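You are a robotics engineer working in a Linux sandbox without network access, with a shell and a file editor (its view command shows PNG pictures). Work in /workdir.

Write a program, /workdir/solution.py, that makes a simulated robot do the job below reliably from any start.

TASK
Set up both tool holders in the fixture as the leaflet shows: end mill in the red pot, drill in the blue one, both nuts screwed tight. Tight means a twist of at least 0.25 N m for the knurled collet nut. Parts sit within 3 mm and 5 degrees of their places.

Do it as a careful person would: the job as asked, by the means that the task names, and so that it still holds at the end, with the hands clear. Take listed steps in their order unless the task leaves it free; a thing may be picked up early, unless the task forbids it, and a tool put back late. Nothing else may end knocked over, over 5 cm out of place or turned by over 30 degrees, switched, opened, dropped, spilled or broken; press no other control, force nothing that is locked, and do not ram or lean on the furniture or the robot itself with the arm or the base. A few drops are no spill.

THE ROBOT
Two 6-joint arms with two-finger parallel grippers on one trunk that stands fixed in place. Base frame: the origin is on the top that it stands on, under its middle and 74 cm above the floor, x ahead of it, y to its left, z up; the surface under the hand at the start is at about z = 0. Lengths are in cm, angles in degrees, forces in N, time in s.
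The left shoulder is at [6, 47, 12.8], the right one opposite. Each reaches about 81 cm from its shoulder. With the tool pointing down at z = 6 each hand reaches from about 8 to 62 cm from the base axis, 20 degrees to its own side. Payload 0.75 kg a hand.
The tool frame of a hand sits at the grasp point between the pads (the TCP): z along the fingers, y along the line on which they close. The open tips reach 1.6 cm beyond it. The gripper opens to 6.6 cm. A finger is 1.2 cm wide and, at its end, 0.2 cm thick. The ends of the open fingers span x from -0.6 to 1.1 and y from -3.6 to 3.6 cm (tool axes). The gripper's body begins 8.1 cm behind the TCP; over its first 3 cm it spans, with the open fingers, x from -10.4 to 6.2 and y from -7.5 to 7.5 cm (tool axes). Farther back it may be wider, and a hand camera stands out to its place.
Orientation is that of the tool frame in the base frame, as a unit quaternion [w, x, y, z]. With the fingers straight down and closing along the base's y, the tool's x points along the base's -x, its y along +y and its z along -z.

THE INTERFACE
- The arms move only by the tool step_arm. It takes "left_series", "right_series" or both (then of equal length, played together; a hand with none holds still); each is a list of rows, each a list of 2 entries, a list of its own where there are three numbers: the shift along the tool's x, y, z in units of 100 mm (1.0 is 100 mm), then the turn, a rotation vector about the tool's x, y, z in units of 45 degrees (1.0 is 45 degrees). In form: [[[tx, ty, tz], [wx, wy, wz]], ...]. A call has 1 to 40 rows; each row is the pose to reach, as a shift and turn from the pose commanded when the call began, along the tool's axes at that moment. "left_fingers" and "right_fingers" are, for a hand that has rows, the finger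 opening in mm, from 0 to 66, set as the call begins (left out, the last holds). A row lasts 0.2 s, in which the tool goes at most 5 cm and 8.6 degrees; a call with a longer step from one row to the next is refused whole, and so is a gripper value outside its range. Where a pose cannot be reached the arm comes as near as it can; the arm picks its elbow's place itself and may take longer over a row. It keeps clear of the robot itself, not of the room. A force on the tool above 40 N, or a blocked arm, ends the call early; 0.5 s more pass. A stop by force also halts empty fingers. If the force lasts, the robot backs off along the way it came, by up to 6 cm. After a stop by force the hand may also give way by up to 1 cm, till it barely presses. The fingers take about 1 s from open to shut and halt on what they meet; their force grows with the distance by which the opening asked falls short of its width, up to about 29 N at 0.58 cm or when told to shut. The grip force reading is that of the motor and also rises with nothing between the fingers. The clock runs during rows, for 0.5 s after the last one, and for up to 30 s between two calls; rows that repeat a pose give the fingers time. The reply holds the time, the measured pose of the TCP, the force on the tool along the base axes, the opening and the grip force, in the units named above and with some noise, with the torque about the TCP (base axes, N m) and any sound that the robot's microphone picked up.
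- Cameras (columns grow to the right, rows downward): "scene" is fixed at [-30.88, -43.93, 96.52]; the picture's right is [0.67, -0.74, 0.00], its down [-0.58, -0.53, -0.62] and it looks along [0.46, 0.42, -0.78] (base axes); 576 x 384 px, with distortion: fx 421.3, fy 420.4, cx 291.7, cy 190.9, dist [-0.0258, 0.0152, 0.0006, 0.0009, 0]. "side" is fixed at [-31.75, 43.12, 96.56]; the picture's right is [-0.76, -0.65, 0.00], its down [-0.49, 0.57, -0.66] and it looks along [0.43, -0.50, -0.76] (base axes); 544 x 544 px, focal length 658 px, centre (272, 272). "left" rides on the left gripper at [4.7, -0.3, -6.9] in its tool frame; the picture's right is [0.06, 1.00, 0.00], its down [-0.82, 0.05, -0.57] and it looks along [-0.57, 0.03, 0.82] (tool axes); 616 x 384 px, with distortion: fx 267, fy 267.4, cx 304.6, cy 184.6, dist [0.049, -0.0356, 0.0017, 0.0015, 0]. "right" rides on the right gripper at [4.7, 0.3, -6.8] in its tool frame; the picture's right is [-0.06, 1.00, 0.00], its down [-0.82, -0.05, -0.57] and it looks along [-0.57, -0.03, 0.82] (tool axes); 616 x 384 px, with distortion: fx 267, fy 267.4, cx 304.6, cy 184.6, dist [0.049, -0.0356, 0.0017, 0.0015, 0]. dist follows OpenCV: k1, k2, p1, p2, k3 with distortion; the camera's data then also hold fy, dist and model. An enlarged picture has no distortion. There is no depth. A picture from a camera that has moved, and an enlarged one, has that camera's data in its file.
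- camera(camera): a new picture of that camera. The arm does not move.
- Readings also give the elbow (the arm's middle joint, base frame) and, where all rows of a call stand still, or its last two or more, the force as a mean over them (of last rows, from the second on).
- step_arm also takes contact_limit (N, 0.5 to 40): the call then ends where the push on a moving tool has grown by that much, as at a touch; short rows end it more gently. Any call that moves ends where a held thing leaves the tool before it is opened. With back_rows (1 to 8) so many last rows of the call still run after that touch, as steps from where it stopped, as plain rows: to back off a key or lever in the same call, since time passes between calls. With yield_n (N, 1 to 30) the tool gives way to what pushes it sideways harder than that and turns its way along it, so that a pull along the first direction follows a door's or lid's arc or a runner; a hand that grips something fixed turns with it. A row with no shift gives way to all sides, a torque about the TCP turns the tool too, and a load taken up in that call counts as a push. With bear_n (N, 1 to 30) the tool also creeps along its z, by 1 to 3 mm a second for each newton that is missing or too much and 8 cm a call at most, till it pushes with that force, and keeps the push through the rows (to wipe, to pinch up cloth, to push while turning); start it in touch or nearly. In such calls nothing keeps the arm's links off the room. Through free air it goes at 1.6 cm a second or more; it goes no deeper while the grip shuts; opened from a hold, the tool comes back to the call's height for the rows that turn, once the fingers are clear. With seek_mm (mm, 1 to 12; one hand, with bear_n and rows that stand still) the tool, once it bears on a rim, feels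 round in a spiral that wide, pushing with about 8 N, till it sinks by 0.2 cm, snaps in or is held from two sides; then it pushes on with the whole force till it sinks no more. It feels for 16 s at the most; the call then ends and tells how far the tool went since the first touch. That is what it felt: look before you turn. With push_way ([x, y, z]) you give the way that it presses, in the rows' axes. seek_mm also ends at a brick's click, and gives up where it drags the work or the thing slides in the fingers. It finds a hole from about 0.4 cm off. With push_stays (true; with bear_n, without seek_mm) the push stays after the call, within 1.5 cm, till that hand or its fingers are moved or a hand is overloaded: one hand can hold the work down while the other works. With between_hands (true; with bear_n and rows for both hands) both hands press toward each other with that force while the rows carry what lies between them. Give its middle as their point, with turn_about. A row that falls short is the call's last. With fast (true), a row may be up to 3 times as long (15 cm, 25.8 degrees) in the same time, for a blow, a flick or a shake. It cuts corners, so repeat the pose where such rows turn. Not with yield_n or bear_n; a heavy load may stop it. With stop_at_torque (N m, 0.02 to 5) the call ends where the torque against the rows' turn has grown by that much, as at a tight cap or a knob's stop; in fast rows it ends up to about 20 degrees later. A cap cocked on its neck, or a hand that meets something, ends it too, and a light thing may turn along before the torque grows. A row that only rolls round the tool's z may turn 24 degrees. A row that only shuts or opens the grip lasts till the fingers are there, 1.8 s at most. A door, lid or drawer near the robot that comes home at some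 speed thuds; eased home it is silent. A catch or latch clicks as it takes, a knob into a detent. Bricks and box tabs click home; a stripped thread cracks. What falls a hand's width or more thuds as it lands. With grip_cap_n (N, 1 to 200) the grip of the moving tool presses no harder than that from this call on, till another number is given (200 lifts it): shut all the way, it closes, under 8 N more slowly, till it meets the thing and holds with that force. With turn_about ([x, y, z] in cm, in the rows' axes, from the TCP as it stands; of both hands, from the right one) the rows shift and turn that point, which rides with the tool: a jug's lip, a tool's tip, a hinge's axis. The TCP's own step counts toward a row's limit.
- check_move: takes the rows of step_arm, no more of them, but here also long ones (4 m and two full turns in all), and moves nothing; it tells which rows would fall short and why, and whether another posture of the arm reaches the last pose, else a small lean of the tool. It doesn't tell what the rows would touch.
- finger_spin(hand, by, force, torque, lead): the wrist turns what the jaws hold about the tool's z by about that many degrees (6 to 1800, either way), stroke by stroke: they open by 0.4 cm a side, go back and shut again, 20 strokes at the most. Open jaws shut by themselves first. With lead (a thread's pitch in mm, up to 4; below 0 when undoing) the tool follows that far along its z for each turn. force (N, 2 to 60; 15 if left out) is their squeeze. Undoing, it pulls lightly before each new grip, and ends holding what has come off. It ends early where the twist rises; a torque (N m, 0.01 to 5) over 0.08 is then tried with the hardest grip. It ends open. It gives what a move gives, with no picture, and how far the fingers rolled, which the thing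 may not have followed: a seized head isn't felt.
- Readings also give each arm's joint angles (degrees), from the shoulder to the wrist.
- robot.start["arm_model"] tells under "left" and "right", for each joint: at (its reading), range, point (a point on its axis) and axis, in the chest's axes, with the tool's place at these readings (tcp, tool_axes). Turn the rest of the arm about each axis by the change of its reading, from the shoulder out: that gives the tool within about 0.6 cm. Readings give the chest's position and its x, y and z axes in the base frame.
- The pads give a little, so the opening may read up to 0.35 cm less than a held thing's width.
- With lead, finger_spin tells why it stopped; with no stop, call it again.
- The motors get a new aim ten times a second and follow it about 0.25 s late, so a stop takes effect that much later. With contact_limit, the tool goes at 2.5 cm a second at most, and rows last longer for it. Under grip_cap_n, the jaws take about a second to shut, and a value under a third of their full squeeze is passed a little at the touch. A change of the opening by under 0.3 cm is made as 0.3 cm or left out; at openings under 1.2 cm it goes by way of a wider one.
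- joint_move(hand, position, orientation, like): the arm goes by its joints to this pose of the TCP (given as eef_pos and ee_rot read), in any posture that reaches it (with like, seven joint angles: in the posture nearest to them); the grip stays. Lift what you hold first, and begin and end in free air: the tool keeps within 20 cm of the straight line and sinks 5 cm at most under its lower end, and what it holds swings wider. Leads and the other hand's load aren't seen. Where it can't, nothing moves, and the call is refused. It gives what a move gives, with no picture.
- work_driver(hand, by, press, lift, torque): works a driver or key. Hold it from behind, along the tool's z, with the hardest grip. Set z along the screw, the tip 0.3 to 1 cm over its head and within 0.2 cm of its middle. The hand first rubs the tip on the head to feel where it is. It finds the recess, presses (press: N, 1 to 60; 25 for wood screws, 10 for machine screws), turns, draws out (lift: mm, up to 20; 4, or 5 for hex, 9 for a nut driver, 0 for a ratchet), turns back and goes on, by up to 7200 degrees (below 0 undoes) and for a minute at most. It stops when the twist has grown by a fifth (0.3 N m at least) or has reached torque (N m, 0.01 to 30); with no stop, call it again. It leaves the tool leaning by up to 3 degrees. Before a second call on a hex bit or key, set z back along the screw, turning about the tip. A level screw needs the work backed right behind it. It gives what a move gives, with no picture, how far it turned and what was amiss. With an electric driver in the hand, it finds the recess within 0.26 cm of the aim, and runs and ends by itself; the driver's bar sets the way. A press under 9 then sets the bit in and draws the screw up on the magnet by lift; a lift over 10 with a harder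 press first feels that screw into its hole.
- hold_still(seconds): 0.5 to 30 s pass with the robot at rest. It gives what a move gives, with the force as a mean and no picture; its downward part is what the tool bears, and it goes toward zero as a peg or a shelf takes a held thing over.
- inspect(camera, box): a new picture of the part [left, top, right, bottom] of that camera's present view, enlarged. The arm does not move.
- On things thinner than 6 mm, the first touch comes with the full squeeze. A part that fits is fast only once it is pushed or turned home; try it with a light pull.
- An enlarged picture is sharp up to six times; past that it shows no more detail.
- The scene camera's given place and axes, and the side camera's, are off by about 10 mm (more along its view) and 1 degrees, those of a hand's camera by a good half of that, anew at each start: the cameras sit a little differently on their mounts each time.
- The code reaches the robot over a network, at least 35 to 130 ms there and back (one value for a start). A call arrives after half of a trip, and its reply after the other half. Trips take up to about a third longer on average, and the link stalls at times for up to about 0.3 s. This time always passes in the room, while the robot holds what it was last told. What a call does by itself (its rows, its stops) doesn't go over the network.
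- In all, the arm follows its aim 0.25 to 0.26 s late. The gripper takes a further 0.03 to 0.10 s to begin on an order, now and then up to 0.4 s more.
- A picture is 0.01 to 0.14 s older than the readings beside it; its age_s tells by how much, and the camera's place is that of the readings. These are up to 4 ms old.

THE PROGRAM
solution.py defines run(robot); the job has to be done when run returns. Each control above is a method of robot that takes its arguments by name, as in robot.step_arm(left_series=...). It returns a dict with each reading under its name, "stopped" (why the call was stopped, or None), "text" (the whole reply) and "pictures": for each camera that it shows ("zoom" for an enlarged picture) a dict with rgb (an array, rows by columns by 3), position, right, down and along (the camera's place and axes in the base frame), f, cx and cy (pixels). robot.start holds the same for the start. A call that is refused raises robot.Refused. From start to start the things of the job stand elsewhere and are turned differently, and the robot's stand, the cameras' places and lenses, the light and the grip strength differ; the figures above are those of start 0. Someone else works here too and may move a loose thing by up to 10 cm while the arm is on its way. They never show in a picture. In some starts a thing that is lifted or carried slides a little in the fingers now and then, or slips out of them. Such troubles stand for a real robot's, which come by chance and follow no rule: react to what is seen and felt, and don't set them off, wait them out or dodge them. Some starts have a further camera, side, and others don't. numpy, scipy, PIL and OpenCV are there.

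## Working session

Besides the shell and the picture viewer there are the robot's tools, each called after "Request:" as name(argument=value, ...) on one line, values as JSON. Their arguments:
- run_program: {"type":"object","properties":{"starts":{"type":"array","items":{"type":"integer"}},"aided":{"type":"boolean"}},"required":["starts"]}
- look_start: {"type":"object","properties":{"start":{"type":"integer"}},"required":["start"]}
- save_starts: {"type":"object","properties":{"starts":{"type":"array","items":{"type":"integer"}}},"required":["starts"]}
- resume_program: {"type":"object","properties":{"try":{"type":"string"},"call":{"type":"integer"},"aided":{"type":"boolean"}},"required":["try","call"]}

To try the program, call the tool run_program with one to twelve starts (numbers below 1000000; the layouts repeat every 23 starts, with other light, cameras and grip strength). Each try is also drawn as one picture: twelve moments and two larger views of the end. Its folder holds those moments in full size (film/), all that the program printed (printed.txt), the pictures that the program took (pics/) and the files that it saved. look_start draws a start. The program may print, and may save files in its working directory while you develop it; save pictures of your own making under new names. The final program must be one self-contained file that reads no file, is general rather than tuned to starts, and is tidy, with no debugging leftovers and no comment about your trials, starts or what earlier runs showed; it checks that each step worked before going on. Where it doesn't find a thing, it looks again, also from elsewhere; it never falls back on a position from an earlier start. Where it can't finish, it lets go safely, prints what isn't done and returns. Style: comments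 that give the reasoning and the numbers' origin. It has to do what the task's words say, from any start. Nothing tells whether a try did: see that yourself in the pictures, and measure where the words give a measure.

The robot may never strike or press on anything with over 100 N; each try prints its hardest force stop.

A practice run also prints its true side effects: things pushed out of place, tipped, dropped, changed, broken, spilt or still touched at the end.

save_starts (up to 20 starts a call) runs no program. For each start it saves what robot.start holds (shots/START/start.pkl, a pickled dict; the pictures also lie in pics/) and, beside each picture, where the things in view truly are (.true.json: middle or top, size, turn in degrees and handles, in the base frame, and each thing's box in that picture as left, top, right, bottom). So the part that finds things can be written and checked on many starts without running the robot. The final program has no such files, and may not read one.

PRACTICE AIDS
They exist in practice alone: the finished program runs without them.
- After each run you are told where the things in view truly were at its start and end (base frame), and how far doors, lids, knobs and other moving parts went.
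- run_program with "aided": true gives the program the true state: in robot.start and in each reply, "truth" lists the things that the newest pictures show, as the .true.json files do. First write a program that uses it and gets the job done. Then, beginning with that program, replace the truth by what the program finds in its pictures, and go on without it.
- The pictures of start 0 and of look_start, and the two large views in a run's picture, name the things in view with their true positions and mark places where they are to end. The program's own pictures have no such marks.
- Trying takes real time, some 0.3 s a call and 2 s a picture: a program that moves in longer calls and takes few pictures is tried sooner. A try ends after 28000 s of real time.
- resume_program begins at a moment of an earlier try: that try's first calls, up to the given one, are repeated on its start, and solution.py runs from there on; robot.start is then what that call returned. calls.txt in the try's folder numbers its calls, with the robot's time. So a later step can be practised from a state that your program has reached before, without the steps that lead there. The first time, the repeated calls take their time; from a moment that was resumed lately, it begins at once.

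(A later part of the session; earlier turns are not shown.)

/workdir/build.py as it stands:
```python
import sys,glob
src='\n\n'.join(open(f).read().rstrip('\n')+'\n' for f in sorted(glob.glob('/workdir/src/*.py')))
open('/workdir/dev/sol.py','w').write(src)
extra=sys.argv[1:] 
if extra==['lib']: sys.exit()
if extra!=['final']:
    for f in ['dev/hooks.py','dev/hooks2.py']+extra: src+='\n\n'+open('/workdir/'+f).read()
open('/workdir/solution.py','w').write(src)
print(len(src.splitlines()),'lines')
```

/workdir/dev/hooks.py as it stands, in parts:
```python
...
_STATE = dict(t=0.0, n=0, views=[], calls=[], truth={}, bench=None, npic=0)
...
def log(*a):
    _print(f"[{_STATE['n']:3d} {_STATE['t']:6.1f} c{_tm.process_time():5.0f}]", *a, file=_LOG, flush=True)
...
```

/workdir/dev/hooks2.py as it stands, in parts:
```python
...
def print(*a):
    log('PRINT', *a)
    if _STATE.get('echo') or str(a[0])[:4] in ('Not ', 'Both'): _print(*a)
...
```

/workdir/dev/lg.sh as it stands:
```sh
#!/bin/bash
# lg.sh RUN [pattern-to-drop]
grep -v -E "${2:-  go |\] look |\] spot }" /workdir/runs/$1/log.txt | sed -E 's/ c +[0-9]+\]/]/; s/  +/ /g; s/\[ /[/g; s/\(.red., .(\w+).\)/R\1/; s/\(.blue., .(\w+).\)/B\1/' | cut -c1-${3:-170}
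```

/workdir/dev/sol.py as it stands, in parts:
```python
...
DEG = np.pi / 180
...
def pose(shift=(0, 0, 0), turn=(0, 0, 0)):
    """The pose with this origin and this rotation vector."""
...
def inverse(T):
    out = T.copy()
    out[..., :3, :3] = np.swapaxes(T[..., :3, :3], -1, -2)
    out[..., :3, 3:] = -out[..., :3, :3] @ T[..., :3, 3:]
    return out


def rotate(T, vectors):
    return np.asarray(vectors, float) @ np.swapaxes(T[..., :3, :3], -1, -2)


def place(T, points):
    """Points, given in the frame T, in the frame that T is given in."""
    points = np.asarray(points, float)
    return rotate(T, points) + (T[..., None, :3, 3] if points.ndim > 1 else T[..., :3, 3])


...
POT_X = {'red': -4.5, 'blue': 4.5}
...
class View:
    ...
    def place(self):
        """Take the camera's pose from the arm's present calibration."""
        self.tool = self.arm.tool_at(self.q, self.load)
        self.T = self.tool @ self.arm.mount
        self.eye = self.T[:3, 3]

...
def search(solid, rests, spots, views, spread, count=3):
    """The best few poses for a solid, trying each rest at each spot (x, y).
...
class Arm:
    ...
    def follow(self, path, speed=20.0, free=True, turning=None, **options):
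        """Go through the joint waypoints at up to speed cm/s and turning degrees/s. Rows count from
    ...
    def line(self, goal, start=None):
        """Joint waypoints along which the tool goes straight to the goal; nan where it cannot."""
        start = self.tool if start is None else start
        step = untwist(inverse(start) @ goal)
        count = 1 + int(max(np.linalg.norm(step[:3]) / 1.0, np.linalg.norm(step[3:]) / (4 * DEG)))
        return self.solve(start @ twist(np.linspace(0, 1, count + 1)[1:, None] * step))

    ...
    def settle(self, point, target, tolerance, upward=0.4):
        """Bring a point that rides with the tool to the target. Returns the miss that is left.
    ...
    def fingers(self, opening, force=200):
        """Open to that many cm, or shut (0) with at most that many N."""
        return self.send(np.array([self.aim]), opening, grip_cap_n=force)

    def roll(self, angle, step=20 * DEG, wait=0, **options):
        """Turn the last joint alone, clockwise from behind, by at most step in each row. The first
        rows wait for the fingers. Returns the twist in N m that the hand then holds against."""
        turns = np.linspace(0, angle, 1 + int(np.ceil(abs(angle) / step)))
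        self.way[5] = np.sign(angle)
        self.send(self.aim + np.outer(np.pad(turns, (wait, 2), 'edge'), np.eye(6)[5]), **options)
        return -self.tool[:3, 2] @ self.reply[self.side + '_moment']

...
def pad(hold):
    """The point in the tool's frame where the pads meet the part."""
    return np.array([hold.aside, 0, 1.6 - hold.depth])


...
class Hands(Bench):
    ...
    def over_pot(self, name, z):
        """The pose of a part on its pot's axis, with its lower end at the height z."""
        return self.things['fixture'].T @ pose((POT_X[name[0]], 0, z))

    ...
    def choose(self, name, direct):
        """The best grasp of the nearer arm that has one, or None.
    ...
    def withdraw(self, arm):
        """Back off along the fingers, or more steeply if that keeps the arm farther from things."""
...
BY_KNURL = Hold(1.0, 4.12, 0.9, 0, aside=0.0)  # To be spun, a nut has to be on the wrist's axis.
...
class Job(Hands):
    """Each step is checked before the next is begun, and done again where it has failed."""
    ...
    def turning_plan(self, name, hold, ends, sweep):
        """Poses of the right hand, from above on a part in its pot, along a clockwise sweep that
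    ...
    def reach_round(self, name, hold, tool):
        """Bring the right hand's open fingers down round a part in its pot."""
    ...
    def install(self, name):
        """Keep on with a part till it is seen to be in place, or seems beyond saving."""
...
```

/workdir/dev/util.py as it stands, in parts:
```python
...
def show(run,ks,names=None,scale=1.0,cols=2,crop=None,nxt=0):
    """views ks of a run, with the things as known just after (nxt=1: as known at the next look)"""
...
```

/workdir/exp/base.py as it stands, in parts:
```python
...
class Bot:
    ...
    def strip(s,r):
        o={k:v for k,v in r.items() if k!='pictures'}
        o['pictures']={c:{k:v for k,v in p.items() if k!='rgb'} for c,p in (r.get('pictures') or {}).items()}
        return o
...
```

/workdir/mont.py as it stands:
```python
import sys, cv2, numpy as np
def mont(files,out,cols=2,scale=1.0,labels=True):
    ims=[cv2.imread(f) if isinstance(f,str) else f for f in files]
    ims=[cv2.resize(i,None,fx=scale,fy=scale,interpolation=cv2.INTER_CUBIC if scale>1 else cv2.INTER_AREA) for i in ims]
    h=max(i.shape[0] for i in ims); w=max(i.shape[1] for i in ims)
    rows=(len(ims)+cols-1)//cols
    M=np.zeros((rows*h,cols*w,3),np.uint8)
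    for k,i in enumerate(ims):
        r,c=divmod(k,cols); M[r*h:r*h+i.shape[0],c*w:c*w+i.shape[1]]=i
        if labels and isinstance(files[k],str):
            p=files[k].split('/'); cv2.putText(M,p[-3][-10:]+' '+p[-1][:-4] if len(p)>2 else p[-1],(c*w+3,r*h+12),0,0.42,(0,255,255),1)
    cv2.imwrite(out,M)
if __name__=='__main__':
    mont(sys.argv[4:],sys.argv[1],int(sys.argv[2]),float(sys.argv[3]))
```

```bash
cd /workdir && cat > dev/tw2.py <<'E'
import re,sys,glob,numpy as np
for f in sorted(glob.glob('/workdir/runs/02[5-9]*/log.txt')+glob.glob('/workdir/runs/03*/log.txt')):
    tw=[];w=[];o=[];sq=[]
    for l in open(f):
        m=re.search(r'fingers \[0\] -> (\S+) (\S+)',l)
        if m and 2.2<float(m.group(1))<2.7: sq.append(float(m.group(2)))
        m=re.search(r'roll 1 twist (\S+) lag (\S+) .* w (\S+) (\S+)',l)
        if m: tw.append(float(m.group(1))); w.append(float(m.group(4)))
        elif tw and ' go ' not in l and 'roll' not in l:
            o.append('n %d F %.0f best %.2f'%(len(tw),w[0],np.convolve([0,0]+tw,np.ones(3)/3,'valid').max())); tw=[];w=[]
    print(f.split('/')[3],'collet squeeze',sq[:1],' | '.join(o))
E
python3 dev/tw2.py | cut -c1-200
```

```text
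025_start0 collet squeeze [29.2] n 10 F 28 best 0.36
025_start1 collet squeeze [] 
025_start10 collet squeeze [33.1] 
025_start11 collet squeeze [] 
025_start2 collet squeeze [21.9] 
025_start3 collet squeeze [] 
025_start4 collet squeeze [] 
025_start5 collet squeeze [] 
025_start6 collet squeeze [20.7] 
025_start7 collet squeeze [] 
025_start8 collet squeeze [] 
025_start9 collet squeeze [32.0] 
026_start0 collet squeeze [29.3] n 18 F 29 best 0.61 | n 17 F 28 best 0.45
026_start10 collet squeeze [32.8] n 30 F 32 best 0.35 | n 11 F 31 best 0.53 | n 15 F 32 best 0.57
026_start2 collet squeeze [21.8] n 30 F 22 best 0.27 | n 12 F 22 best 0.45 | n 30 F 22 best 0.33 | n 30 F 21 best 0.66
026_start6 collet squeeze [21.3] n 19 F 21 best 0.51 | n 17 F 21 best 0.46
026_start7 collet squeeze [32.9] n 15 F 32 best 0.54 | n 15 F 32 best 0.64
026_start9 collet squeeze [31.9] n 19 F 31 best 0.63
027_start7 collet squeeze [] 
028_start1 collet squeeze [29.7] n 14 F 29 best 0.48 | n 26 F 30 best 0.52
028_start11 collet squeeze [26.4] n 45 F 26 best 0.44 | n 37 F 26 best 0.51
028_start3 collet squeeze [33.0] n 22 F 33 best 0.49 | n 16 F 33 best 0.49
028_start4 collet squeeze [28.9] n 18 F 28 best 0.50 | n 14 F 28 best 0.51
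028_start5 collet squeeze [33.1] n 18 F 33 best 0.48 | n 21 F 32 best 0.49
028_start8 collet squeeze [33.1] n 31 F 33 best 0.50 | n 18 F 34 best 0.48
029_start12 collet squeeze [27.8] 
029_start13 collet squeeze [30.0] 
029_start14 collet squeeze [33.2] 
029_start15 collet squeeze [32.7] 
029_start16 collet squeeze [22.0] 
029_start17 collet squeeze [33.5] 
030_start18 collet squeeze [25.0] 
030_start19 collet squeeze [32.5] 
030_start35 collet squeeze [21.3] 
030_start37 collet squeeze [33.0] 
030_start38 collet squeeze [28.2] 
030_start39 collet squeeze [33.3] 
031_start23 collet squeeze [22.7] n 45 F 23 best 0.45 | n 45 F 23 best 0.46
031_start25 collet squeeze [32.7] n 24 F 33 best 0.51 | n 26 F 33 best 0.50
031_start29 collet squeeze [23.2] n 19 F 23 best 0.48 | n 44 F 23 best 0.54
031_start30 collet squeeze [20.7] n 18 F 21 best 0.49 | n 14 F 21 best 0.49
031_start32 collet squeeze [20.0] n 45 F 20 best 0.39 | n 45 F 20 best 0.39
031_start33 collet squeeze [22.3] n 25 F 22 best 0.50 | n 45 F 22 best 0.47
```

```bash
cd /workdir && grep -l "roll 1 twist.*array" runs/*/log.txt; cat > dev/tw3.py <<'E'
import re,sys
for r in sys.argv[1:]:
    print(r); o=[]
    for l in open(f'/workdir/runs/{r}/log.txt'):
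        m=re.search(r'roll (\d+) twist (\S+) lag (\S+) .* roll (\S+) w (\S+) (\S+) F \[.*?\] (.*)',l)
        if m and m.group(7).strip():
            y=re.findall(r', (-?[\d.]+)\)',m.group(7)); o.append(f"{m.group(1)}:{m.group(2)}/{m.group(4)}/{','.join(y)}")
    print(' '.join(o))
E
python3 dev/tw3.py $(grep -l "roll 1 twist.*array" runs/*/log.txt | cut -d/ -f2 | head -4) | cut -c1-2600
```

```text
(no output)
```

```bash
cd /workdir && grep -c "roll .*twist" runs/02[2-7]*/log.txt | grep -v ":0"; grep -h "roll .* twist" runs/026_start6/log.txt | sed -n '8,14p' | cut -c1-260; grep -h "roll .* twist" runs/024_start*/log.txt | sed -n '8,12p' | cut -c1-260; ls runs | tr '\n' ' '
```

```text
runs/023_start13/log.txt:24
runs/024_start13/log.txt:4
runs/025_start0/log.txt:23
runs/025_start2/log.txt:4
runs/026_start0/log.txt:61
runs/026_start10/log.txt:84
runs/026_start2/log.txt:132
runs/026_start6/log.txt:62
runs/026_start7/log.txt:56
runs/026_start9/log.txt:32
[250  524.9 c   83] roll -234 twist -0.03 lag -0.2 tcp [ 16.15 -11.41  16.11] roll -118.7 w 5.55 0.0 F [1. 3. 2.] 
[255  537.9 c   83] roll 234 twist 0.08 lag 0.4 tcp [ 16.17 -11.21  16.07] roll 114.7 w 4.1 12.0 F [-1. -3.  0.] [([15.5, -6.8, 5.0], 0, -90.0), ([15.5, -11.3, 15.2], 0, -128.0)]
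[256  542.4 c   83] roll -234 twist -0.05 lag -0.3 tcp [ 16.26 -11.14  16.09] roll -118.6 w 5.47 0.1 F [1. 2. 2.] 
[260  554.0 c   83] roll 234 twist 0.04 lag 0.3 tcp [ 16.24 -11.31  16.09] roll 114.8 w 4.18 12.5 F [-0. -1. -1.] [([15.5, -6.8, 5.0], 0, -90.0), ([15.5, -11.3, 15.1], 0, -2.0)]
[261  558.4 c   83] roll -234 twist -0.02 lag -0.2 tcp [ 16.26 -11.35  16.12] roll -118.9 w 5.59 0.1 F [ 1.  1. -0.] 
[264  564.9 c   83] roll 234 twist -0.19 lag 0.0 tcp [ 16.27 -11.3   16.13] roll -57.3 w 4.03 11.8 F [-0.  1.  2.] [([15.5, -6.8, 5.0], 0, -90.0), ([15.5, -11.3, 15.1], 0, -52.0)]
[267  567.6 c   83] roll 1 twist 0.05 lag 1.0 tcp [ 16.26 -11.3   16.13] roll -57.3 w 4.03 20.6 F [0. 1. 1.] [([15.5, -6.8, 5.0], 0, -90.0), ([15.5, -11.3, 15.1], 0, -52.0)]
002_start0 003_start0 004_start2 005_start0 005_start2 005_start7 006_start17 007_start0 007_start7 008_start0 008_start11 008_start7 009_start0 009_start7 010_start0 010_start11 010_start14 010_start15 010_start16 010_start19 010_start2 010_start3 010_start4 010_start6 010_start7 010_start8 011_start11 011_start14 011_start3 012_start1 012_start10 012_start12 012_start13 012_start15 012_start16 012_start18 012_start2 012_start5 012_start6 012_start8 012_start9 013_start1 013_start6 013_start7 014_start1 014_start11 014_start14 014_start3 014_start6 014_start9 015_start1 015_start11 015_start13 015_start16 015_start3 015_start6 016_start13 017_start13 018_start13 019_start13 020_start13 021_start13 022_start13 023_start13 024_start13 025_start0 025_start1 025_start10 025_start11 025_start2 025_start3 025_start4 025_start5 025_start6 025_start7 025_start8 025_start9 026_start0 026_start10 026_start2 026_start6 026_start7 026_start9 027_start7 028_start1 028_start11 028_start3 028_start4 028_start5 028_start8 029_start12 029_start13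 029_start14 029_start15 029_start16 029_start17 030_start18 030_start19 030_start35 030_start37 030_start38 030_start39 031_start23 031_start25 031_start29 031_start30 031_start32 031_start33 
```

```bash
cd /workdir && cat > dev/tw3.py <<'E'
import re,sys
for r in sys.argv[1:]:
    print(r); o=[]
    for l in open(f'/workdir/runs/{r}/log.txt'):
        m=re.search(r'roll (\d+) twist (\S+) lag (\S+) .* roll (\S+) w (\S+) (\S+) F \[.*?\] (.*)',l)
        if m and m.group(7).strip():
            y=re.findall(r', (-?[\d.]+)\)',m.group(7)); y=[str(round(float(v))) for v in y]
            if m.group(1)!='1':
                if len(o)>2: print('   ',' '.join(o))
                o=[f"[{m.group(1)} {m.group(2)} fix {y[0]} nut {y[-1]}]"]; r0=float(m.group(4)); y0=y
            else: o.append(f"{round(100*float(m.group(2)))}/{round(float(m.group(4))-r0)}/{int(y0[-1])-int(y[-1])}"+(f"f{int(y0[0])-int(y[0])}" if y[0]!=y0[0] else ''))
    if len(o)>2: print('   ',' '.join(o))
E
python3 dev/tw3.py 026_start0 026_start2 026_start6 026_start7 026_start9 026_start10
```

```text
026_start0
    [234 -0.10 fix 0 nut -84] 12/0/0 7/1/1 22/2/1 28/2/2 30/3/3 33/4/4 30/5/5 31/6/6 38/7/7 41/8/7 46/9/8 46/10/9 56/10/10 54/12/11 58/12/11 58/13/12 60/14/13 64/15/13
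    [234 -0.06 fix 0 nut -73] 3/0/0 13/1/1 21/1/1 25/2/2 30/4/3 33/4/4 27/5/5 31/6/6 41/7/7 37/8/8 39/9/9 42/10/9 42/10/10 45/12/10 45/13/11 44/14/11 44/15/11
026_start2
    [234 -0.09 fix -90 nut -130] 6/0/1 8/1/1 20/2/2 24/2/3 17/4/4 25/4/5 26/5/6 28/6/6 24/7/7 30/8/7 26/10/7 21/10/8 23/12/8 23/12/8 21/14/8 17/15/8 15/16/8 18/17/8 14/17/8 1/19/8 6/20/8 11/21/8 6/22/8 7/23/8 6/24/8 17/25/8 17/26/9 22/26/9 28/27/9 30/28/9
    [234 -0.09 fix -90 nut -139] 6/0/0 27/1/0 39/1/1 42/2/2 35/3/2 45/4/3 51/4/4 38/6/4 42/6/4 44/8/5 38/9/5 40/10/5
    [234 -0.17 fix -90 nut -79] 7/0/0 11/1/1 17/2/2 20/2/2 19/4/4 19/4/4 31/5/5 28/6/6 23/7/6 23/8/6 19/9/7 21/11/7 21/11/7 18/13/7 21/13/7 16/15/7 3/16/7 9/17/7 9/18/7 6/19/7 6/20/7 12/21/7 16/22/7 19/22/7 26/23/8 28/24/8 34/25/8 30/26/9 33/27/9 35/28/10
    [234 -0.10 fix -90 nut -88] 9/0/0 8/1/1 19/1/2 32/2/2 30/3/2 5/5/2 6/6/2 9/7/2 8/7/2 15/8/2 14/10/2 18/10/2 20/12/2 22/12/2 24/13/2 25/14/3 29/15/3 24/16/3 33/17/3 34/18/3 35/19/4 16/21/3 22/21/3 28/22/4 44/22/4 50/23/5 60/24/6 59/25/6 67/26/7 72/26/8
026_start6
    [234 -0.19 fix -90 nut -52] 5/0/0 11/1/0 8/2/1 22/2/2 30/3/2 33/4/3 32/5/4 36/6/5 39/6/6 39/7/7 42/8/8 46/9/9 50/10/9 50/11/10 54/12/10 50/13/11 45/14/11 46/15/12 49/16/12
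    [234 -0.05 fix -90 nut -70] 6/0/1 11/1/1 23/2/2 35/2/3 33/3/4 35/4/4 36/5/5 40/6/6 45/7/7 41/8/7 47/8/8 41/10/8 43/11/8 48/11/8 44/13/9 47/14/9 39/15/9
026_start7
    [234 -0.24 fix -90 nut -58] 4/0/0 13/0/1 11/2/2 23/2/2 30/2/3 37/3/4 40/4/5 46/5/5 43/6/6 50/7/7 47/8/8 51/9/8 52/10/9 52/10/9 57/11/10
    [234 -0.26 fix -90 nut -78] 2/0/0 2/1/1 4/2/2 19/2/3 37/3/3 36/4/4 41/4/5 46/6/6 52/6/7 47/7/7 55/8/8 58/9/9 67/10/10 61/11/10 63/12/11
026_start9
    [234 -0.12 fix -90 nut -85] 3/0/0 12/1/1 4/2/2 25/2/2 23/3/3 30/4/4 29/5/5 29/6/6 32/7/7 33/8/8 43/9/8 43/9/9 48/10/10 47/11/11 51/12/12 55/13/12 62/14/13 62/15/13 66/16/14
026_start10
    [234 -0.05 fix 14 nut -79] 7/0/0 17/1/1 19/2/2 19/2/2 24/3/3 28/4/4 28/5/5 25/6/6 36/7/7 30/8/8 33/9/9 36/10/9 37/11/9 33/12/10 33/13/10 25/14/10 31/15/10 23/16/11 24/18/11 25/19/11 7/20/11 7/21/11 7/22/11 7/23/11 9/24/11 19/25/11 17/26/11 27/26/11 28/27/11 33/28/11
    [234 -0.07 fix 14 nut -90] 6/0/0 20/0/1 45/1/1 49/2/2 51/2/2 52/4/3 55/4/3 46/5/3 50/6/4 49/7/4 48/8/4
    [234 -0.17 fix 14 nut -109] 5/0/0 12/1/1 25/1/1 29/2/2 33/3/3 35/4/4 45/5/5 41/6/6 43/7/7 44/8/7 51/8/8 49/10/9 53/10/9 56/11/10 61/12/10
```

```bash
cd /workdir && cat > dev/x_bite.py <<'E'
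_STATE.update(limit=1700, roll_truth=False)
def _assemble(s):
    colour = max(POT_X, key=lambda c: -s.over_pot((c,), 0)[1, 3])
    first, second = (colour, 'holder'), ([c for c in POT_X if c != colour][0], 'holder')
    if s.choose(first, True) is None: s.things[first], s.things[second] = s.things[second], s.things[first]
    s.install(first); name = (colour, 'nut'); s.install(name); arm = s.right
    room, tools = s.turning_plan(name, BY_KNURL, np.arange(0, 360, 15) * DEG, 130 * DEG)
    s.reach_round(name, BY_KNURL, tools[0]); start = arm.q[5]
    def series(label, steps):
        out = []
        for d in steps:
            t = arm.roll(d * DEG); out.append((round(t, 2), round(arm.q[5] / DEG, 2), round(arm.aim[5] / DEG, 2), arm.opening))
            if t > 0.6: break
        log('SERIES', label, out); return out
    arm.fingers(0)
    for _ in range(30):
        if arm.roll(1 * DEG) > 0.36: break
    series('hyst', [0.2] * 2 + [-0.15] * 14 + [0.15] * 14 + [-0.15] * 8)
    variants = [(a, h) for h in (0.0, 0.6) for a in (0, -0.25, 0.3, -0.45, 0.6)]
    if arm.squeeze > 22: variants = variants[::-1]
    for aside, up in variants:
        arm.roll(start - arm.q[5], wait=3, opening=s.grasp.opening)
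        goal = place(tools[0], pad(BY_KNURL) - aside * X) + up * Z
        arm.follow(arm.line(pose(goal - place(tools[0], pad(BY_KNURL))) @ tools[0]), 3, False)
        arm.settle(pad(BY_KNURL), goal, 0.06, 0.2)
        arm.fingers(0, 13)
        series(f'aside {aside} up {up} F {arm.squeeze} off {rotate(inverse(arm.tool), place(tools[0], pad(BY_KNURL)) - place(arm.tool, pad(BY_KNURL)))}', [1.5] * 36)
    arm.fingers(s.grasp.opening); s.withdraw(arm)
Job.assemble = _assemble
E
python3 build.py dev/x_bite.py
```

```text
2507 lines
```

Request:
run_program(starts=[6,29], aided=true)

```text
start 6: the program ran to its end; ended at 1034 s after 608 calls; force stops 0; side effects: none; picture: runs/032_start6/film.png
truly, at the start (base frame, cm): tightening fixture middle [15.5, -6.8, 5.0], turned -90.0 degrees; tool holder middle [10.1, 13.9, 3.1], turned -69.0 degrees; red collet middle [12.8, -22.6, 2.5], turned -86.0 degrees; end mill middle [25.7, -21.7, 4.9], turned -86.0 degrees; tool holder middle [29.2, 13.2, 2.3], turned 1.0 degrees; blue collet middle [13.2, -29.5, 2.5], turned -86.0 degrees; twist drill middle [26.2, -28.7, 4.9], turned -86.0 degrees; knurled collet nut middle [19.4, -22.1, 3.3], turned -86.0 degrees; knurled collet nut middle [19.8, -29.1, 3.3], turned -86.0 degrees; collet board middle [19.2, -25.6, 1.2], turned -86.0 degrees; tool set leaflet middle [42.7, -8.5, 13.3], turned -88.0 degrees
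truly, at the end (base frame, cm): tightening fixture middle [15.9, -6.9, 5.0], turned -94.0 degrees; tool holder middle [15.6, -11.4, 8.4], turned 86.0 degrees; red collet middle [12.8, -22.6, 2.5], turned -86.0 degrees; end mill middle [25.7, -21.7, 4.9], turned -86.0 degrees; tool holder middle [29.2, 13.2, 2.3], turned 1.0 degrees; blue collet middle [13.2, -29.5, 2.5], turned -86.0 degrees; twist drill middle [26.2, -28.7, 4.9], turned -86.0 degrees; knurled collet nut middle [15.6, -11.4, 15.1], turned -70.0 degrees; knurled collet nut middle [19.8, -29.1, 3.3], turned -86.0 degrees; collet board middle [19.2, -25.6, 1.2], turned -86.0 degrees; tool set leaflet middle [42.7, -8.5, 13.3], turned -88.0 degrees
Not done: holder for the red pot, collet for the red pot, end mill, nut for the red pot, collet for the blue pot, drill

start 29: the program ran to its end; ended at 1119 s after 612 calls; force stops 0; side effects: none; picture: runs/032_start29/film.png
truly, at the start (base frame, cm): tightening fixture middle [15.5, -6.8, 5.0], turned -90.0 degrees; tool holder middle [10.1, 13.9, 3.1], turned -69.0 degrees; red collet middle [12.8, -22.6, 2.5], turned -86.0 degrees; end mill middle [25.7, -21.7, 4.9], turned -86.0 degrees; tool holder middle [29.2, 13.2, 2.3], turned 1.0 degrees; blue collet middle [13.2, -29.5, 2.5], turned -86.0 degrees; twist drill middle [26.2, -28.7, 4.9], turned -86.0 degrees; knurled collet nut middle [19.4, -22.1, 3.3], turned -86.0 degrees; knurled collet nut middle [19.8, -29.1, 3.3], turned -86.0 degrees; collet board middle [19.2, -25.6, 1.2], turned -86.0 degrees; tool set leaflet middle [42.7, -8.5, 13.3], turned -88.0 degrees
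truly, at the end (base frame, cm): tightening fixture middle [14.3, -9.9, 5.0], turned -84.0 degrees; tool holder middle [10.1, 13.9, 3.1], turned -69.0 degrees; red collet middle [12.8, -23.4, 2.5], turned -85.0 degrees; end mill middle [25.8, -22.2, 4.9], turned -85.0 degrees; tool holder middle [14.8, -14.4, 8.4], turned -84.0 degrees; blue collet middle [13.4, -30.3, 2.5], turned -85.0 degrees; twist drill middle [26.4, -29.2, 4.9], turned -85.0 degrees; knurled collet nut middle [19.4, -22.8, 3.3], turned -85.0 degrees; knurled collet nut middle [14.8, -14.4, 15.1], turned -59.0 degrees; collet board middle [19.3, -26.3, 1.2], turned -85.0 degrees; tool set leaflet middle [42.7, -8.5, 13.3], turned -88.0 degrees
Not done: holder for the red pot, collet for the red pot, end mill, nut for the red pot, collet for the blue pot, drill
```

```bash
cd /workdir && cat > dev/tw4.py <<'E'
import re,sys,numpy as np
from numpy import float64
for r in sys.argv[1:]:
    print(r)
    for l in open(f'/workdir/runs/{r}/log.txt'):
        if 'SERIES' in l:
            lab,d=l.split('SERIES ')[1].split(' [(',1); d=eval('[('+d,{'np':np})
            if lab=='hyst': print('  hyst (twist/q/aim)',' '.join(f'{round(100*t)}/{q-d[0][1]:.2f}/{a-d[0][2]:.2f}' for t,q,a,w in d))
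            else: print(' ',lab,'best3 %.2f'%np.convolve([x[0] for x in d],np.ones(3)/3,'valid').max(),'w %.2f..%.2f'%(d[0][3],d[-1][3]),'\n     ',' '.join(str(round(100*x[0])) for x in d))
        if 'PRINT' in l or 'Error' in l or '!!' in l: print(l.strip()[:170])
E
python3 dev/tw4.py 032_start6 032_start29
```

```text
032_start6
[129  340.0 c   60] !! step_arm stopped in row 7 (right hand): the torque grew by the amount asked; the commanded pose is now the measured one []
  hyst (twist/q/aim) 34/0.00/0.00 31/0.05/0.20 31/0.05/0.05 35/0.05/-0.10 34/0.05/-0.25 23/0.05/-0.40 24/0.05/-0.55 25/0.04/-0.70 22/0.04/-0.85 13/0.03/-1.00 15/0.04/-1.15 13/0.04/-1.30 0/-0.06/-1.45 6/-0.17/-1.60 8/-0.18/-1.75 -2/-0.46/-1.90 0/-0.45/-1.75 2/-0.45/-1.60 9/-0.45/-1.45 9/-0.39/-1.30 10/-0.40/-1.15 21/-0.05/-1.00 19/0.04/-0.85 17/0.05/-0.70 16/0.05/-0.55 19/0.05/-0.40 23/0.07/-0.25 22/0.08/-0.10 31/0.15/0.05 34/0.15/0.20 34/0.15/0.05 31/0.15/-0.10 30/0.14/-0.25 22/0.12/-0.40 26/0.12/-0.55 13/0.12/-0.70 12/0.11/-0.85 14/0.11/-1.00
  aside 0 up 0.0 F 11.6 off [0.02 0.01 0.2 ] best3 0.33 w 4.14..4.07 
      19 21 15 21 15 18 14 10 7 9 15 22 35 27 29 34 28 36 31 33 32 27 22 26 33 28 10 12 12 13 20 23 28 24 24 31
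  aside -0.25 up 0.0 F 12.0 off [-0.3   0.03 -0.29] best3 0.48 w 4.07..3.84 
      6 13 15 23 20 17 17 26 23 27 30 16 40 52 30 22 4 13 11 12 12 13 18 26 29 27 33 47 41 28 47 69
  aside 0.3 up 0.0 F 11.9 off [0.27 0.03 0.02] best3 0.36 w 4.14..4.10 
      14 23 20 22 12 17 16 18 14 11 1 21 27 31 35 36 36 31 27 30 31 20 26 25 22 19 16 21 14 10 9 19 30 38 38 30
  aside -0.45 up 0.0 F 12.0 off [-0.42 -0.   -0.01] best3 0.40 w 4.03..3.38 
      11 18 14 13 19 17 19 20 22 24 10 47 56 8 28 18 23 24 29 35 27 34 35 42 39 22 28 28 35 35 27 36 36 39 41 39
  aside 0.6 up 0.0 F 12.3 off [ 0.63  0.05 -0.05] best3 0.45 w 4.14..4.03 
      19 23 20 21 16 20 13 12 8 11 13 18 25 30 38 35 39 33 28 36 38 42 36 31 35 33 36 48 41 40 45 44 45 17 21 25
  aside 0 up 0.6 F 12.6 off [ 0.01 -0.08  0.63] best3 0.44 w 4.14..3.95 
      17 23 25 25 18 19 16 16 12 4 11 10 18 32 34 34 35 30 30 35 33 36 32 18 19 16 20 17 24 32 30 43 42 47 24 6
  aside -0.25 up 0.6 F 11.4 off [-0.34  0.07  0.52] best3 0.53 w 4.10..3.88 
      28 27 16 13 22 22 29 34 37 43 42 45 50 42 68
  aside 0.3 up 0.6 F 12.6 off [ 0.26 -0.01  0.68] best3 0.35 w 4.14..4.07 
      20 26 29 18 19 23 15 17 16 11 5 6 10 25 27 37 37 32 31 33 29 29 26 28 18 21 19 19 16 13 12 8 11 28 34 38
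  aside -0.45 up 0.6 F 12.0 off [-0.45  0.01  0.63] best3 0.42 w 4.07..3.46 
      22 13 13 19 14 16 17 20 24 27 26 32 23 45 29 18 21 19 35 33 39 17 35 42 41 42 24 33 37 15 22 24 26 28 34 35
  aside 0.6 up 0.6 F 12.3 off [0.62 0.04 0.55] best3 0.42 w 4.14..4.03 
      16 23 18 16 22 17 21 8 12 7 12 15 23 26 32 29 32 32 29 26 32 34 30 31 25 36 29 31 39 43 43 40 19 17 20 27
[608 1034.4 c   65] PRINT Not done: holder for the red pot, collet for the red pot, end mill, nut for the red pot, collet for the blue pot, drill
032_start29
[122  360.5 c   75] !! step_arm stopped in row 6 (right hand): the torque grew by the amount asked; the commanded pose is now the measured one []
  hyst (twist/q/aim) 32/0.00/0.00 26/0.83/0.20 23/0.95/0.05 10/0.93/-0.10 11/0.92/-0.25 4/0.91/-0.40 2/0.91/-0.55 -1/0.93/-0.70 -1/0.94/-0.85 -1/0.94/-1.00 -11/0.92/-1.15 -7/0.91/-1.30 -14/0.84/-1.45 -17/0.63/-1.60 -19/0.60/-1.75 -19/0.53/-1.90 -15/0.48/-1.75 -15/0.48/-1.60 -16/0.48/-1.45 -1/0.41/-1.30 -1/0.41/-1.15 1/0.42/-1.00 1/0.42/-0.85 9/0.70/-0.70 10/0.74/-0.55 5/0.74/-0.40 5/0.81/-0.25 14/1.10/-0.10 16/1.10/0.05 21/1.10/0.20 15/1.17/0.05 11/1.20/-0.10 14/1.20/-0.25 2/0.99/-0.40 1/0.98/-0.55 -1/0.98/-0.70 2/0.98/-0.85 -11/0.98/-1.00
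  aside 0.6 up 0.6 F 11.1 off [ 0.72 -0.01  0.77] best3 0.46 w 4.16..3.70 
      19 18 21 15 14 15 15 12 17 26 30 33 36 38 38 39 31 36 31 21 28 30 30 34 33 40 38 46 42 47 45 47 31 32 31 35
  aside -0.45 up 0.6 F 11.0 off [-0.46 -0.09  0.63] best3 0.51 w 4.16..3.89 
      16 26 24 21 10 13 15 13 18 12 22 19 24 36 38 39 26 32 33 30 30 16 19 24 25 30 29 31 39 46 54 52 33 60
  aside 0.3 up 0.6 F 11.5 off [ 0.35 -0.07  0.54] best3 0.46 w 4.16..3.86 
      25 21 20 21 17 21 20 12 11 13 10 14 23 28 29 32 35 36 39 39 34 36 38 25 27 27 31 41 40 43 41 44 45 48 28 31
  aside -0.25 up 0.6 F 11.7 off [-0.27 -0.11  0.81] best3 0.42 w 4.16..4.02 
      9 23 30 25 28 29 21 18 19 18 10 9 8 22 35 41 40 44 36 37 42 35 34 40 38 28 28 27 6 14 10 11 11 20 29 31
  aside 0 up 0.6 F 11.3 off [ 0.16 -0.11  0.53] best3 0.34 w 4.16..4.02 
      25 26 27 22 25 15 17 18 17 14 5 7 11 21 29 29 29 35 34 34 33 35 33 33 19 22 23 29 30 19 17 11 17 19 33 32
  aside 0.6 up 0.0 F 13.6 off [ 0.61 -0.16  0.17] best3 0.37 w 4.08..2.67 
      9 8 10 8 13 12 21 23 29 27 39 36 37 24 25 22 22 30 27 31 34 27 33 32 40 34 19 24 25 33 28 35 31 33 35 35
  aside -0.45 up 0.0 F 11.6 off [-0.36 -0.39 -0.01] best3 0.43 w 4.08..2.97 
      15 29 28 29 28 30 10 11 14 17 14 16 20 33 39 34 34 42 32 28 29 27 34 35 41 41 43 45 38 25 17 17 22 25 27 31
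[504  946.3 c   79] !! step_arm stopped in row 4 (right hand): the held thing left the tool; the commanded pose is now the measured one []
  aside 0.3 up 0.0 F 10.7 off [ 0.73 -0.5   0.01] best3 0.19 w 3.43..0.00 
      3 5 10 20 12 -1 3 5 8 23 21 13 18 2 5 2 9 7 8 5 4 6 4 10 8 9 11 7 6 7 11 10 9 10 21 17
  aside -0.25 up 0.0 F 11.3 off [-0.51  0.02  0.24] best3 0.17 w 3.78..1.13 
      -10 0 2 11 15 16 15 19 -4 -5 -10 0 -2 7 11 8 14 20 3 13 20 9 1 1 4 2 1 7 -1 -13 -16 -9 -12 -11 -6 -7
  aside 0 up 0.0 F 17.9 off [ 0.82 -0.16  0.38] best3 -0.01 w 0.00..0.00 
      -12 -8 -11 -9 -12 -10 -13 -12 -7 -6 -3 -5 -8 -5 -3 -4 -9 -5 -1 -3 -5 -4 -1 -2 -4 -2 -7 -4 -2 -2 0 -3 1 -4 -4 -1
[612 1118.7 c   80] PRINT Not done: holder for the red pot, collet for the red pot, end mill, nut for the red pot, collet for the blue pot, drill
```

```bash
cd /workdir && bash dev/lg.sh 031_start25 "nudge|\] spot " 200 | awk -F'[][ ]' '($2>=34 && $2<=44) || ($2>=116 && $2<=139)' | cut -c1-175
```

```text
[39 131.1] settle 0.78 miss [0.19 -0.75 0.33] n 10
[39 131.1] PRINT the fingers did not get down to the holder for the blue pot
[40 131.9] fingers [5.2] -> 5.22 0.1 z 3.01
[41 134.1] go l v 10 tcp [13. 10.63 9.83] err [0.04 -0.62 0.26] dq [-0.02 0.08 -0.74 -0.54 -0.52 -0.93] F [-1. -0. -6.] M 0.14
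[42 137.7] go l v 20 tcp [22.13 18.64 27.81] err [0.01 0.07 -0.05] dq [0.04 -0.21 0.33 0.1 -0.24 -0.05] F [-1. -1. -5.] M 0.05
[43 137.7] look 14 left tcp [22.21 18.68 27.71] q [-53. 3. 78. -18. 113. 50.] anch True (0.78, 379, 0.47)
[44 141.8] go l v 20 tcp [18.72 7.57 19.64] err [0.08 -0.04 0.09] dq [0.06 -0.09 -0.1 0.07 -0.11 0.08] F [-2. 8. -2.] M -0.06
[116 301.7] settle 0.10 miss [0.03 0.09 0.06] n 1
[117 302.9] fingers [0] -> 2.42 32.7 z 4.55
[118 304.7] go r v 8 tcp [12.21 -28.83 7.45] err [-0.11 0.1 -0.11] dq [0.5 0.42 -0.05 -0.09 -0.19 0.47] F [2. 1. -8.] M 0.02
[119 304.7] look 35 right tcp [12.22 -28.74 7.47] q [72. -25. 145. -0. 61. -29.] anch True (0.79, 126, 0.12)
[119 304.7] measure foot [0.28 0.04 3.88] slant 0.2 side 0.2 | [12.26 -29.04 3.59] tilt 0.5 alike 1* w 2.42 TRUE d [-0.55 -0.77 0.01] tilt 0
[120 309.0] go r v 15 tcp [13.33 -7.66 20.08] err [-0.15 0.14 0.01] dq [0.16 0.24 -0.33 0.19 0.12 0.29] F [-1. -10. -6.] M 0.01
[121 309.0] look 36 right tcp [13.32 -7.57 20.07] q [79. 7. 87. 0. 87. -2.] anch True (0.88, 82, 0.03)
[121 309.0] measure foot [0.28 0.04 3.87] slant 0.1 side 0.3 | [13.23 -7.83 16.2 ] tilt 0.1 alike 2* w 2.42 TRUE d [-0.33 -0.77 -0.1 ] tilt 0
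[122 311.2] settle 0.07 miss [0.01 -0.07 -0.03] n 1
[123 312.8] go r v 3 tcp [13.52 -7.7 19.65] err [0.06 0.02 0.38] dq [-0.03 -0.2 -0.47 -0.1 0.38 -0.02] F [2. 3. 16.] M 0.01
[123 312.8] lower 0.83 short 0.38 tcp [13.52 -7.7 19.65] F [1.9, 3.1, 16.2]
[124 312.8] look 37 right tcp [13.52 -7.61 19.64] q [79. 7. 88. -0. 86. -2.] anch True (0.91, 85, 0.05)
[124 312.8] measure foot [0.28 0.05 3.87] slant 0.1 side 0.2 | [13.46 -7.87 15.77] tilt 0.5 alike 2 w 2.42 TRUE d [-0.34 -0.73 -0.07] tilt 0
[126 315.1] settle 0.09 miss [-0.04 -0.08 0.01] n 2
[127 317.5] go r v 2 tcp [13.45 -7.97 17.71] err [-0.05 -0.23 0.43] dq [-0. -0.88 0.32 0.06 0.05 0.08] F [1. 0. 17.] M 0.07
[127 317.5] lower 2.36 short 0.43 tcp [13.45 -7.97 17.71] F [1.4, 0.3, 16.8]
[128 319.1] go r v 3 tcp [13.42 -7.94 17.36] err [-0.03 0.04 0.78] dq [0.01 -0.57 -0.76 0.13 0.73 -0.09] F [-0. 1. 32.] M 0.06
[128 319.1] lower 1.13 short 0.78 tcp [13.42 -7.94 17.36] F [-0.4, 1.0, 32.5]
[129 319.1] look 38 right tcp [13.42 -7.84 17.32] q [79. 6. 94. -0. 80. -2.] anch True (0.71, 96, 0.02)
[129 319.1] measure foot [0.14 0.04 1.57] slant -8.0 side 0.1 | [13.37 -7.92 15.74] tilt 9.8 alike 1* w 2.08 TRUE d [-0.33 -0.79 -0.02] tilt 11
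[129 319.1] PRINT the collet for the blue pot has not gone in straight
[130 320.6] fingers [0] -> 2.08 32.8 z 17.35
[131 323.2] go r v 5 tcp [13.43 -7.86 20.48] err [0.01 0.06 0.13] dq [0.1 -0.05 -0.19 -0.19 0. 0.08] F [1. 1. -6.] M 0.06
[132 323.2] look 39 right tcp [13.47 -7.78 20.47] q [79. 5. 89. -0. 85. -2.] anch True (0.92, 75, 0.04)
[132 323.2] measure foot [0.13 0.05 1.58] slant -8.1 side 0.1 | [13.43 -7.84 18.89] tilt 10.3 alike 2* w 2.08 TRUE d [-0.28 -0.76 -0.06] tilt 11
[133 327.7] go r v 15 tcp [26.13 -11.63 8.54] err [0.05 0.03 -0. ] dq [0.05 0.09 -0.12 -0.2 0.03 0.46] F [1. 2. 4.] M -0.01
[134 327.7] look 40 right tcp [26.17 -11.52 8.52] q [61. 18. 95. -3. 76. -19.] anch False (0.74, 43, 0.12)
[134 327.7] measure foot [0.13 0.05 1.58] slant -8.1 side 0.1 | [26.09 -11.86 6.98] tilt 0.3 alike 2 w 2.08 TRUE d [-0.28 -1.03 0.02] tilt 1
[135 330.1] go r v 6 tcp [26.1 -11.63 3.48] err [-0.07 -0.1 0.09] dq [0.04 -0.14 0.06 -0.02 0.33 -0.17] F [0. 1. 2.] M -0.03
[136 331.4] fingers [2.4] -> 2.48 3.2 z 3.38
[137 332.4] fingers [3.5] -> 3.47 0.0 z 3.36
[138 334.6] go r v 10 tcp [26.17 -10.57 10.51] err [-0.01 0.1 0.23] dq [0.06 -0.16 -0.23 0.04 0.13 -0.18] F [0. 1. -5.] M 0.02
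[138 334.6] put_down Bcollet [26. -12. 0.] tilt 0.1
[138 334.6] PRINT the collet for the blue pot cannot be held over its pot like that
[139 337.5] go r v 20 tcp [16.5 -11.55 31. ] err [0.02 0.09 0.12] dq [0.07 0.14 -0.46 -0.17 0.09 -0.23] F [1. 3. -4.] M 0.1
```

```bash
cd /workdir && bash dev/lg.sh 031_start25 "nudge|\] spot |  go " 200 | awk -F'[][ ]+' '($2>=23 && $2<=40) || ($2>=44 && $2<=116) || ($2>=139 && $2<=172)' | grep -E "inspect|find|choose|confirm|lower|shift|measure|roll" | cut -c1-190
```

```text
[23 89.5] find Bcutter [25.28 -29.99 4.9 ] [25.28 -29.99 0.8 ] tilt 0.0
[23 89.5] find Rnut [19.17 -22.7 3.28] [19.17 -22.7 2.08] tilt 0.0
[25 102.2] find Bnut [18.84 -29.71 3.28] [18.84 -29.71 2.08] tilt 0.0
[25 102.2] choose Bholder True left (8.2, 4.6, 0.6) open 5.2 foot [-7.36 0. 3.8 ] slant -70.0 side 0.0
[25 102.2] choose Bholder True left (8.2, 4.6, 0.6) open 5.2 foot [-7.36 0. 3.8 ] slant -70.0 side 0.0
[28 118.0] confirm True [2.72 10.03 2.28] tilt 90.0 (0.67, 272, 0.06) TRUE d [-0.09 -0.16 0.02] tilt 90
[45 141.8] find Bholder [8.96 11.97 2.5 ] [2.67 10.53 2.48] tilt 89.9
[45 141.8] choose Bholder True left (8.2, 4.6, 0.6) open 5.2 foot [-4.92 0. 7.28] slant -40.0 side 0.0
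[47 147.5] confirm True [2.53 10.45 2.29] tilt 89.9 (0.77, 261, 0.16) TRUE d [0.08 -0.7 0.01] tilt 90
[52 155.9] measure foot [-4.74 0.02 7.29] slant -39.1 side -0.3 | [2.63 10.43 10.91] tilt 88.9 alike 1* w 4.53 TRUE d [-0.11 -0.69 -0.03] tilt 90
[54 164.8] measure foot [-4.8 0.04 7.8 ] slant -38.6 side -0.4 | [12.65 -7.57 9.57] tilt 1.9 alike 1* w 4.53 TRUE d [-0.31 -0.89 0.48] tilt 2
[56 168.1] measure foot [-4.58 0.11 7.48] slant -38.8 side -0.7 | [13.32 -7.85 11.09] tilt 1.1 alike 2* w 4.53 TRUE d [-0.25 -0.83 0.16] tilt 0
[57 174.6] lower 4.09 short -0.42 tcp [14.16 -6.91 15.3 ] F [0.4, -0.9, -1.0]
[58 177.2] lower 3.68 short -0.00 tcp [14.06 -6.85 11.62] F [0.5, -1.7, -1.1]
[59 177.2] measure foot [-4.57 0.1 7.49] slant -38.8 side -0.7 | [13.32 -7.65 2.92] tilt 1.6 alike 2 w 4.53 TRUE d [-0.29 -0.89 0.13] tilt 1
[67 195.4] inspect Bholder True [-0.47 -0.25 1.96] tilt 4.9 yaw -14 (0.54, 345, 0.13) ag 0.64 TRUE foot 2.7 off 0.9 tilt 4 yaw -4 fix [13.1, -4.4] -91.0
[67 195.4] choose Rholder True left (8.2, 4.6, 1.0) open 5.8 foot [-7.36 0. 3.4 ] slant -70.0 side 0.0
[70 205.8] confirm True [25.74 25.77 2.16] tilt 89.9 (0.63, 290, 0.09) TRUE d [-0.14 -1.21 -0.07] tilt 90
[75 213.5] measure foot [-7.27 -0.04 3.33] slant -69.4 side -0.1 | [25.61 25.7 5.09] tilt 90.0 alike 1* w 4.51 TRUE d [-0.03 -1.24 -0.18] tilt 90
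[77 220.9] measure foot [-7.28 -0.05 3.3 ] slant -69.5 side -0.0 | [13.65 1.1 10.6 ] tilt 1.3 alike 2* w 4.51 TRUE d [-0.25 -0.8 0.05] tilt 2
[79 224.1] measure foot [-7.28 -0.05 3.3 ] slant -69.5 side -0.0 | [13.37 0.98 10.99] tilt 0.2 alike 2 w 4.51 TRUE d [-0.26 -0.76 0.05] tilt 1
[80 229.0] lower 3.99 short 0.03 tcp [13.98 0.96 15. ] F [1.7, -1.6, -1.2]
[81 231.6] lower 4.12 short -0.04 tcp [13.98 0.96 10.84] F [1.7, -2.0, -1.4]
[82 231.6] measure foot [-7.28 -0.05 3.31] slant -69.5 side -0.0 | [13.47 0.91 2.78] tilt 0.5 alike 2 w 4.51 TRUE d [-0.21 -0.8 0.06] tilt 1
[90 250.1] inspect Rholder True [0. 0.18 2.67] tilt 0.8 yaw 82 (0.53, 430, 0.14) ag 9.00 TRUE foot 2.8 off 0.9 tilt 0 yaw 88 fix [13.1, -4.4] -91.0
[103 276.3] lower 0.10 short -0.30 tcp [13.39 1.41 15.14] F [0.8, 4.4, -1.4]
[105 279.0] lower 0.97 short 0.23 tcp [13.44 1.42 14.37] F [0.6, 2.7, -0.1]
[112 292.0] inspect Rholder True [-0.09 0.03 1.82] tilt 0.5 yaw 1 (0.72, 418, 0.07) ag 9.00 TRUE foot 1.9 off 0.8 tilt 0 yaw 1 fix [13.1, -4.4] -91.0
[112 292.0] choose Bcollet True right (2.75, 2.53, 0.5) open 4.5 foot [0.35 0. 3.85] slant 0.0 side 0.0
[114 298.2] confirm True [12.42 -29.2 0.8 ] tilt 0.2 (0.56, 162, 0.0) TRUE d [-0.62 -0.7 0. ] tilt 0
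[142 341.5] find Bcollet [26.04 -11.61 1.54] [25.81 -11.17 -0.09] tilt 16.8
[142 341.5] choose Bcollet True right (2.75, 2.53, 0.5) open 4.5 foot [0.35 0. 3.85] slant 0.0 side 0.0
[144 347.4] confirm True [25.87 -11.4 -0.2 ] tilt 9.2 (0.48, 193, 0.18) TRUE d [-0.2 -1.26 0.22] tilt 0
[148 353.6] measure foot [0.47 -0. 3.93] slant 1.6 side -0.1 | [25.73 -11.43 2.85] tilt 7.9 alike 1* w 2.42 TRUE d [-0.25 -1.27 0.16] tilt 0
[150 357.8] measure foot [0.23 0.04 3.69] slant -6.8 side -0.0 | [13.52 -7.87 16.38] tilt 8.3 alike 2* w 2.42 TRUE d [-0.38 -0.99 -0.17] tilt 8
[152 360.8] measure foot [0.23 0.04 3.69] slant -6.8 side -0.0 | [13.41 -7.97 16.47] tilt 0.3 alike 2 w 2.42 TRUE d [-0.3 -0.93 -0.07] tilt 16
[153 362.8] lower 1.07 short -0.06 tcp [13.6 -7.32 18.98] F [1.8, 1.7, 3.6]
[154 362.8] measure foot [0.24 0.04 3.69] slant -6.8 side -0.0 | [13.49 -7.89 15.3 ] tilt 0.5 alike 2 w 2.42 TRUE d [-0.38 -1. -0.1 ] tilt 16
[156 366.3] lower 1.82 short 0.41 tcp [13.7 -7.56 17.45] F [2.4, -0.5, 8.1]
[157 367.9] lower 1.11 short 1.03 tcp [13.64 -7.58 17.37] F [2.1, 0.2, 27.4]
[158 367.9] measure foot [0.39 0.05 3.71] slant -2.5 side -0.1 | [13.49 -8.23 13.7 ] tilt 2.8 alike 1* w 2.42 TRUE d [-0.3 -0.75 0. ] tilt 2
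[165 380.3] inspect Bcollet True [0.1 -0.05 12.69] tilt 1.6 yaw 5 (0.59, 314, 0.1) ag 0.18 TRUE foot 12.6 off 0.9 tilt 0 yaw -39 fix [13.1, -4.4] -91.0
[165 380.3] choose Rcollet True right (2.75, 2.53, 0.5) open 4.5 foot [0.35 0. 3.85] slant 0.0 side 0.0
[167 384.5] confirm True [12.67 -22.07 0.77] tilt 0.1 (0.62, 171, 0.02) TRUE d [-0.47 -0.84 0.03] tilt 0
[171 390.2] measure foot [0.51 0.03 4.18] slant 0.7 side 0.1 | [12.7 -21.97 3.57] tilt 0.8 alike 1* w 2.42 TRUE d [-0.51 -0.85 0.13] tilt 0
```

```bash
cd /workdir/dev && python3 - <<'E'
from util import *
cv2.imwrite('/tmp/a.png',show('031_start25',[36,37,38,39],names=['fixture','holder','collet'],scale=1.0,cols=2))
E
```

```text
(no output)
```

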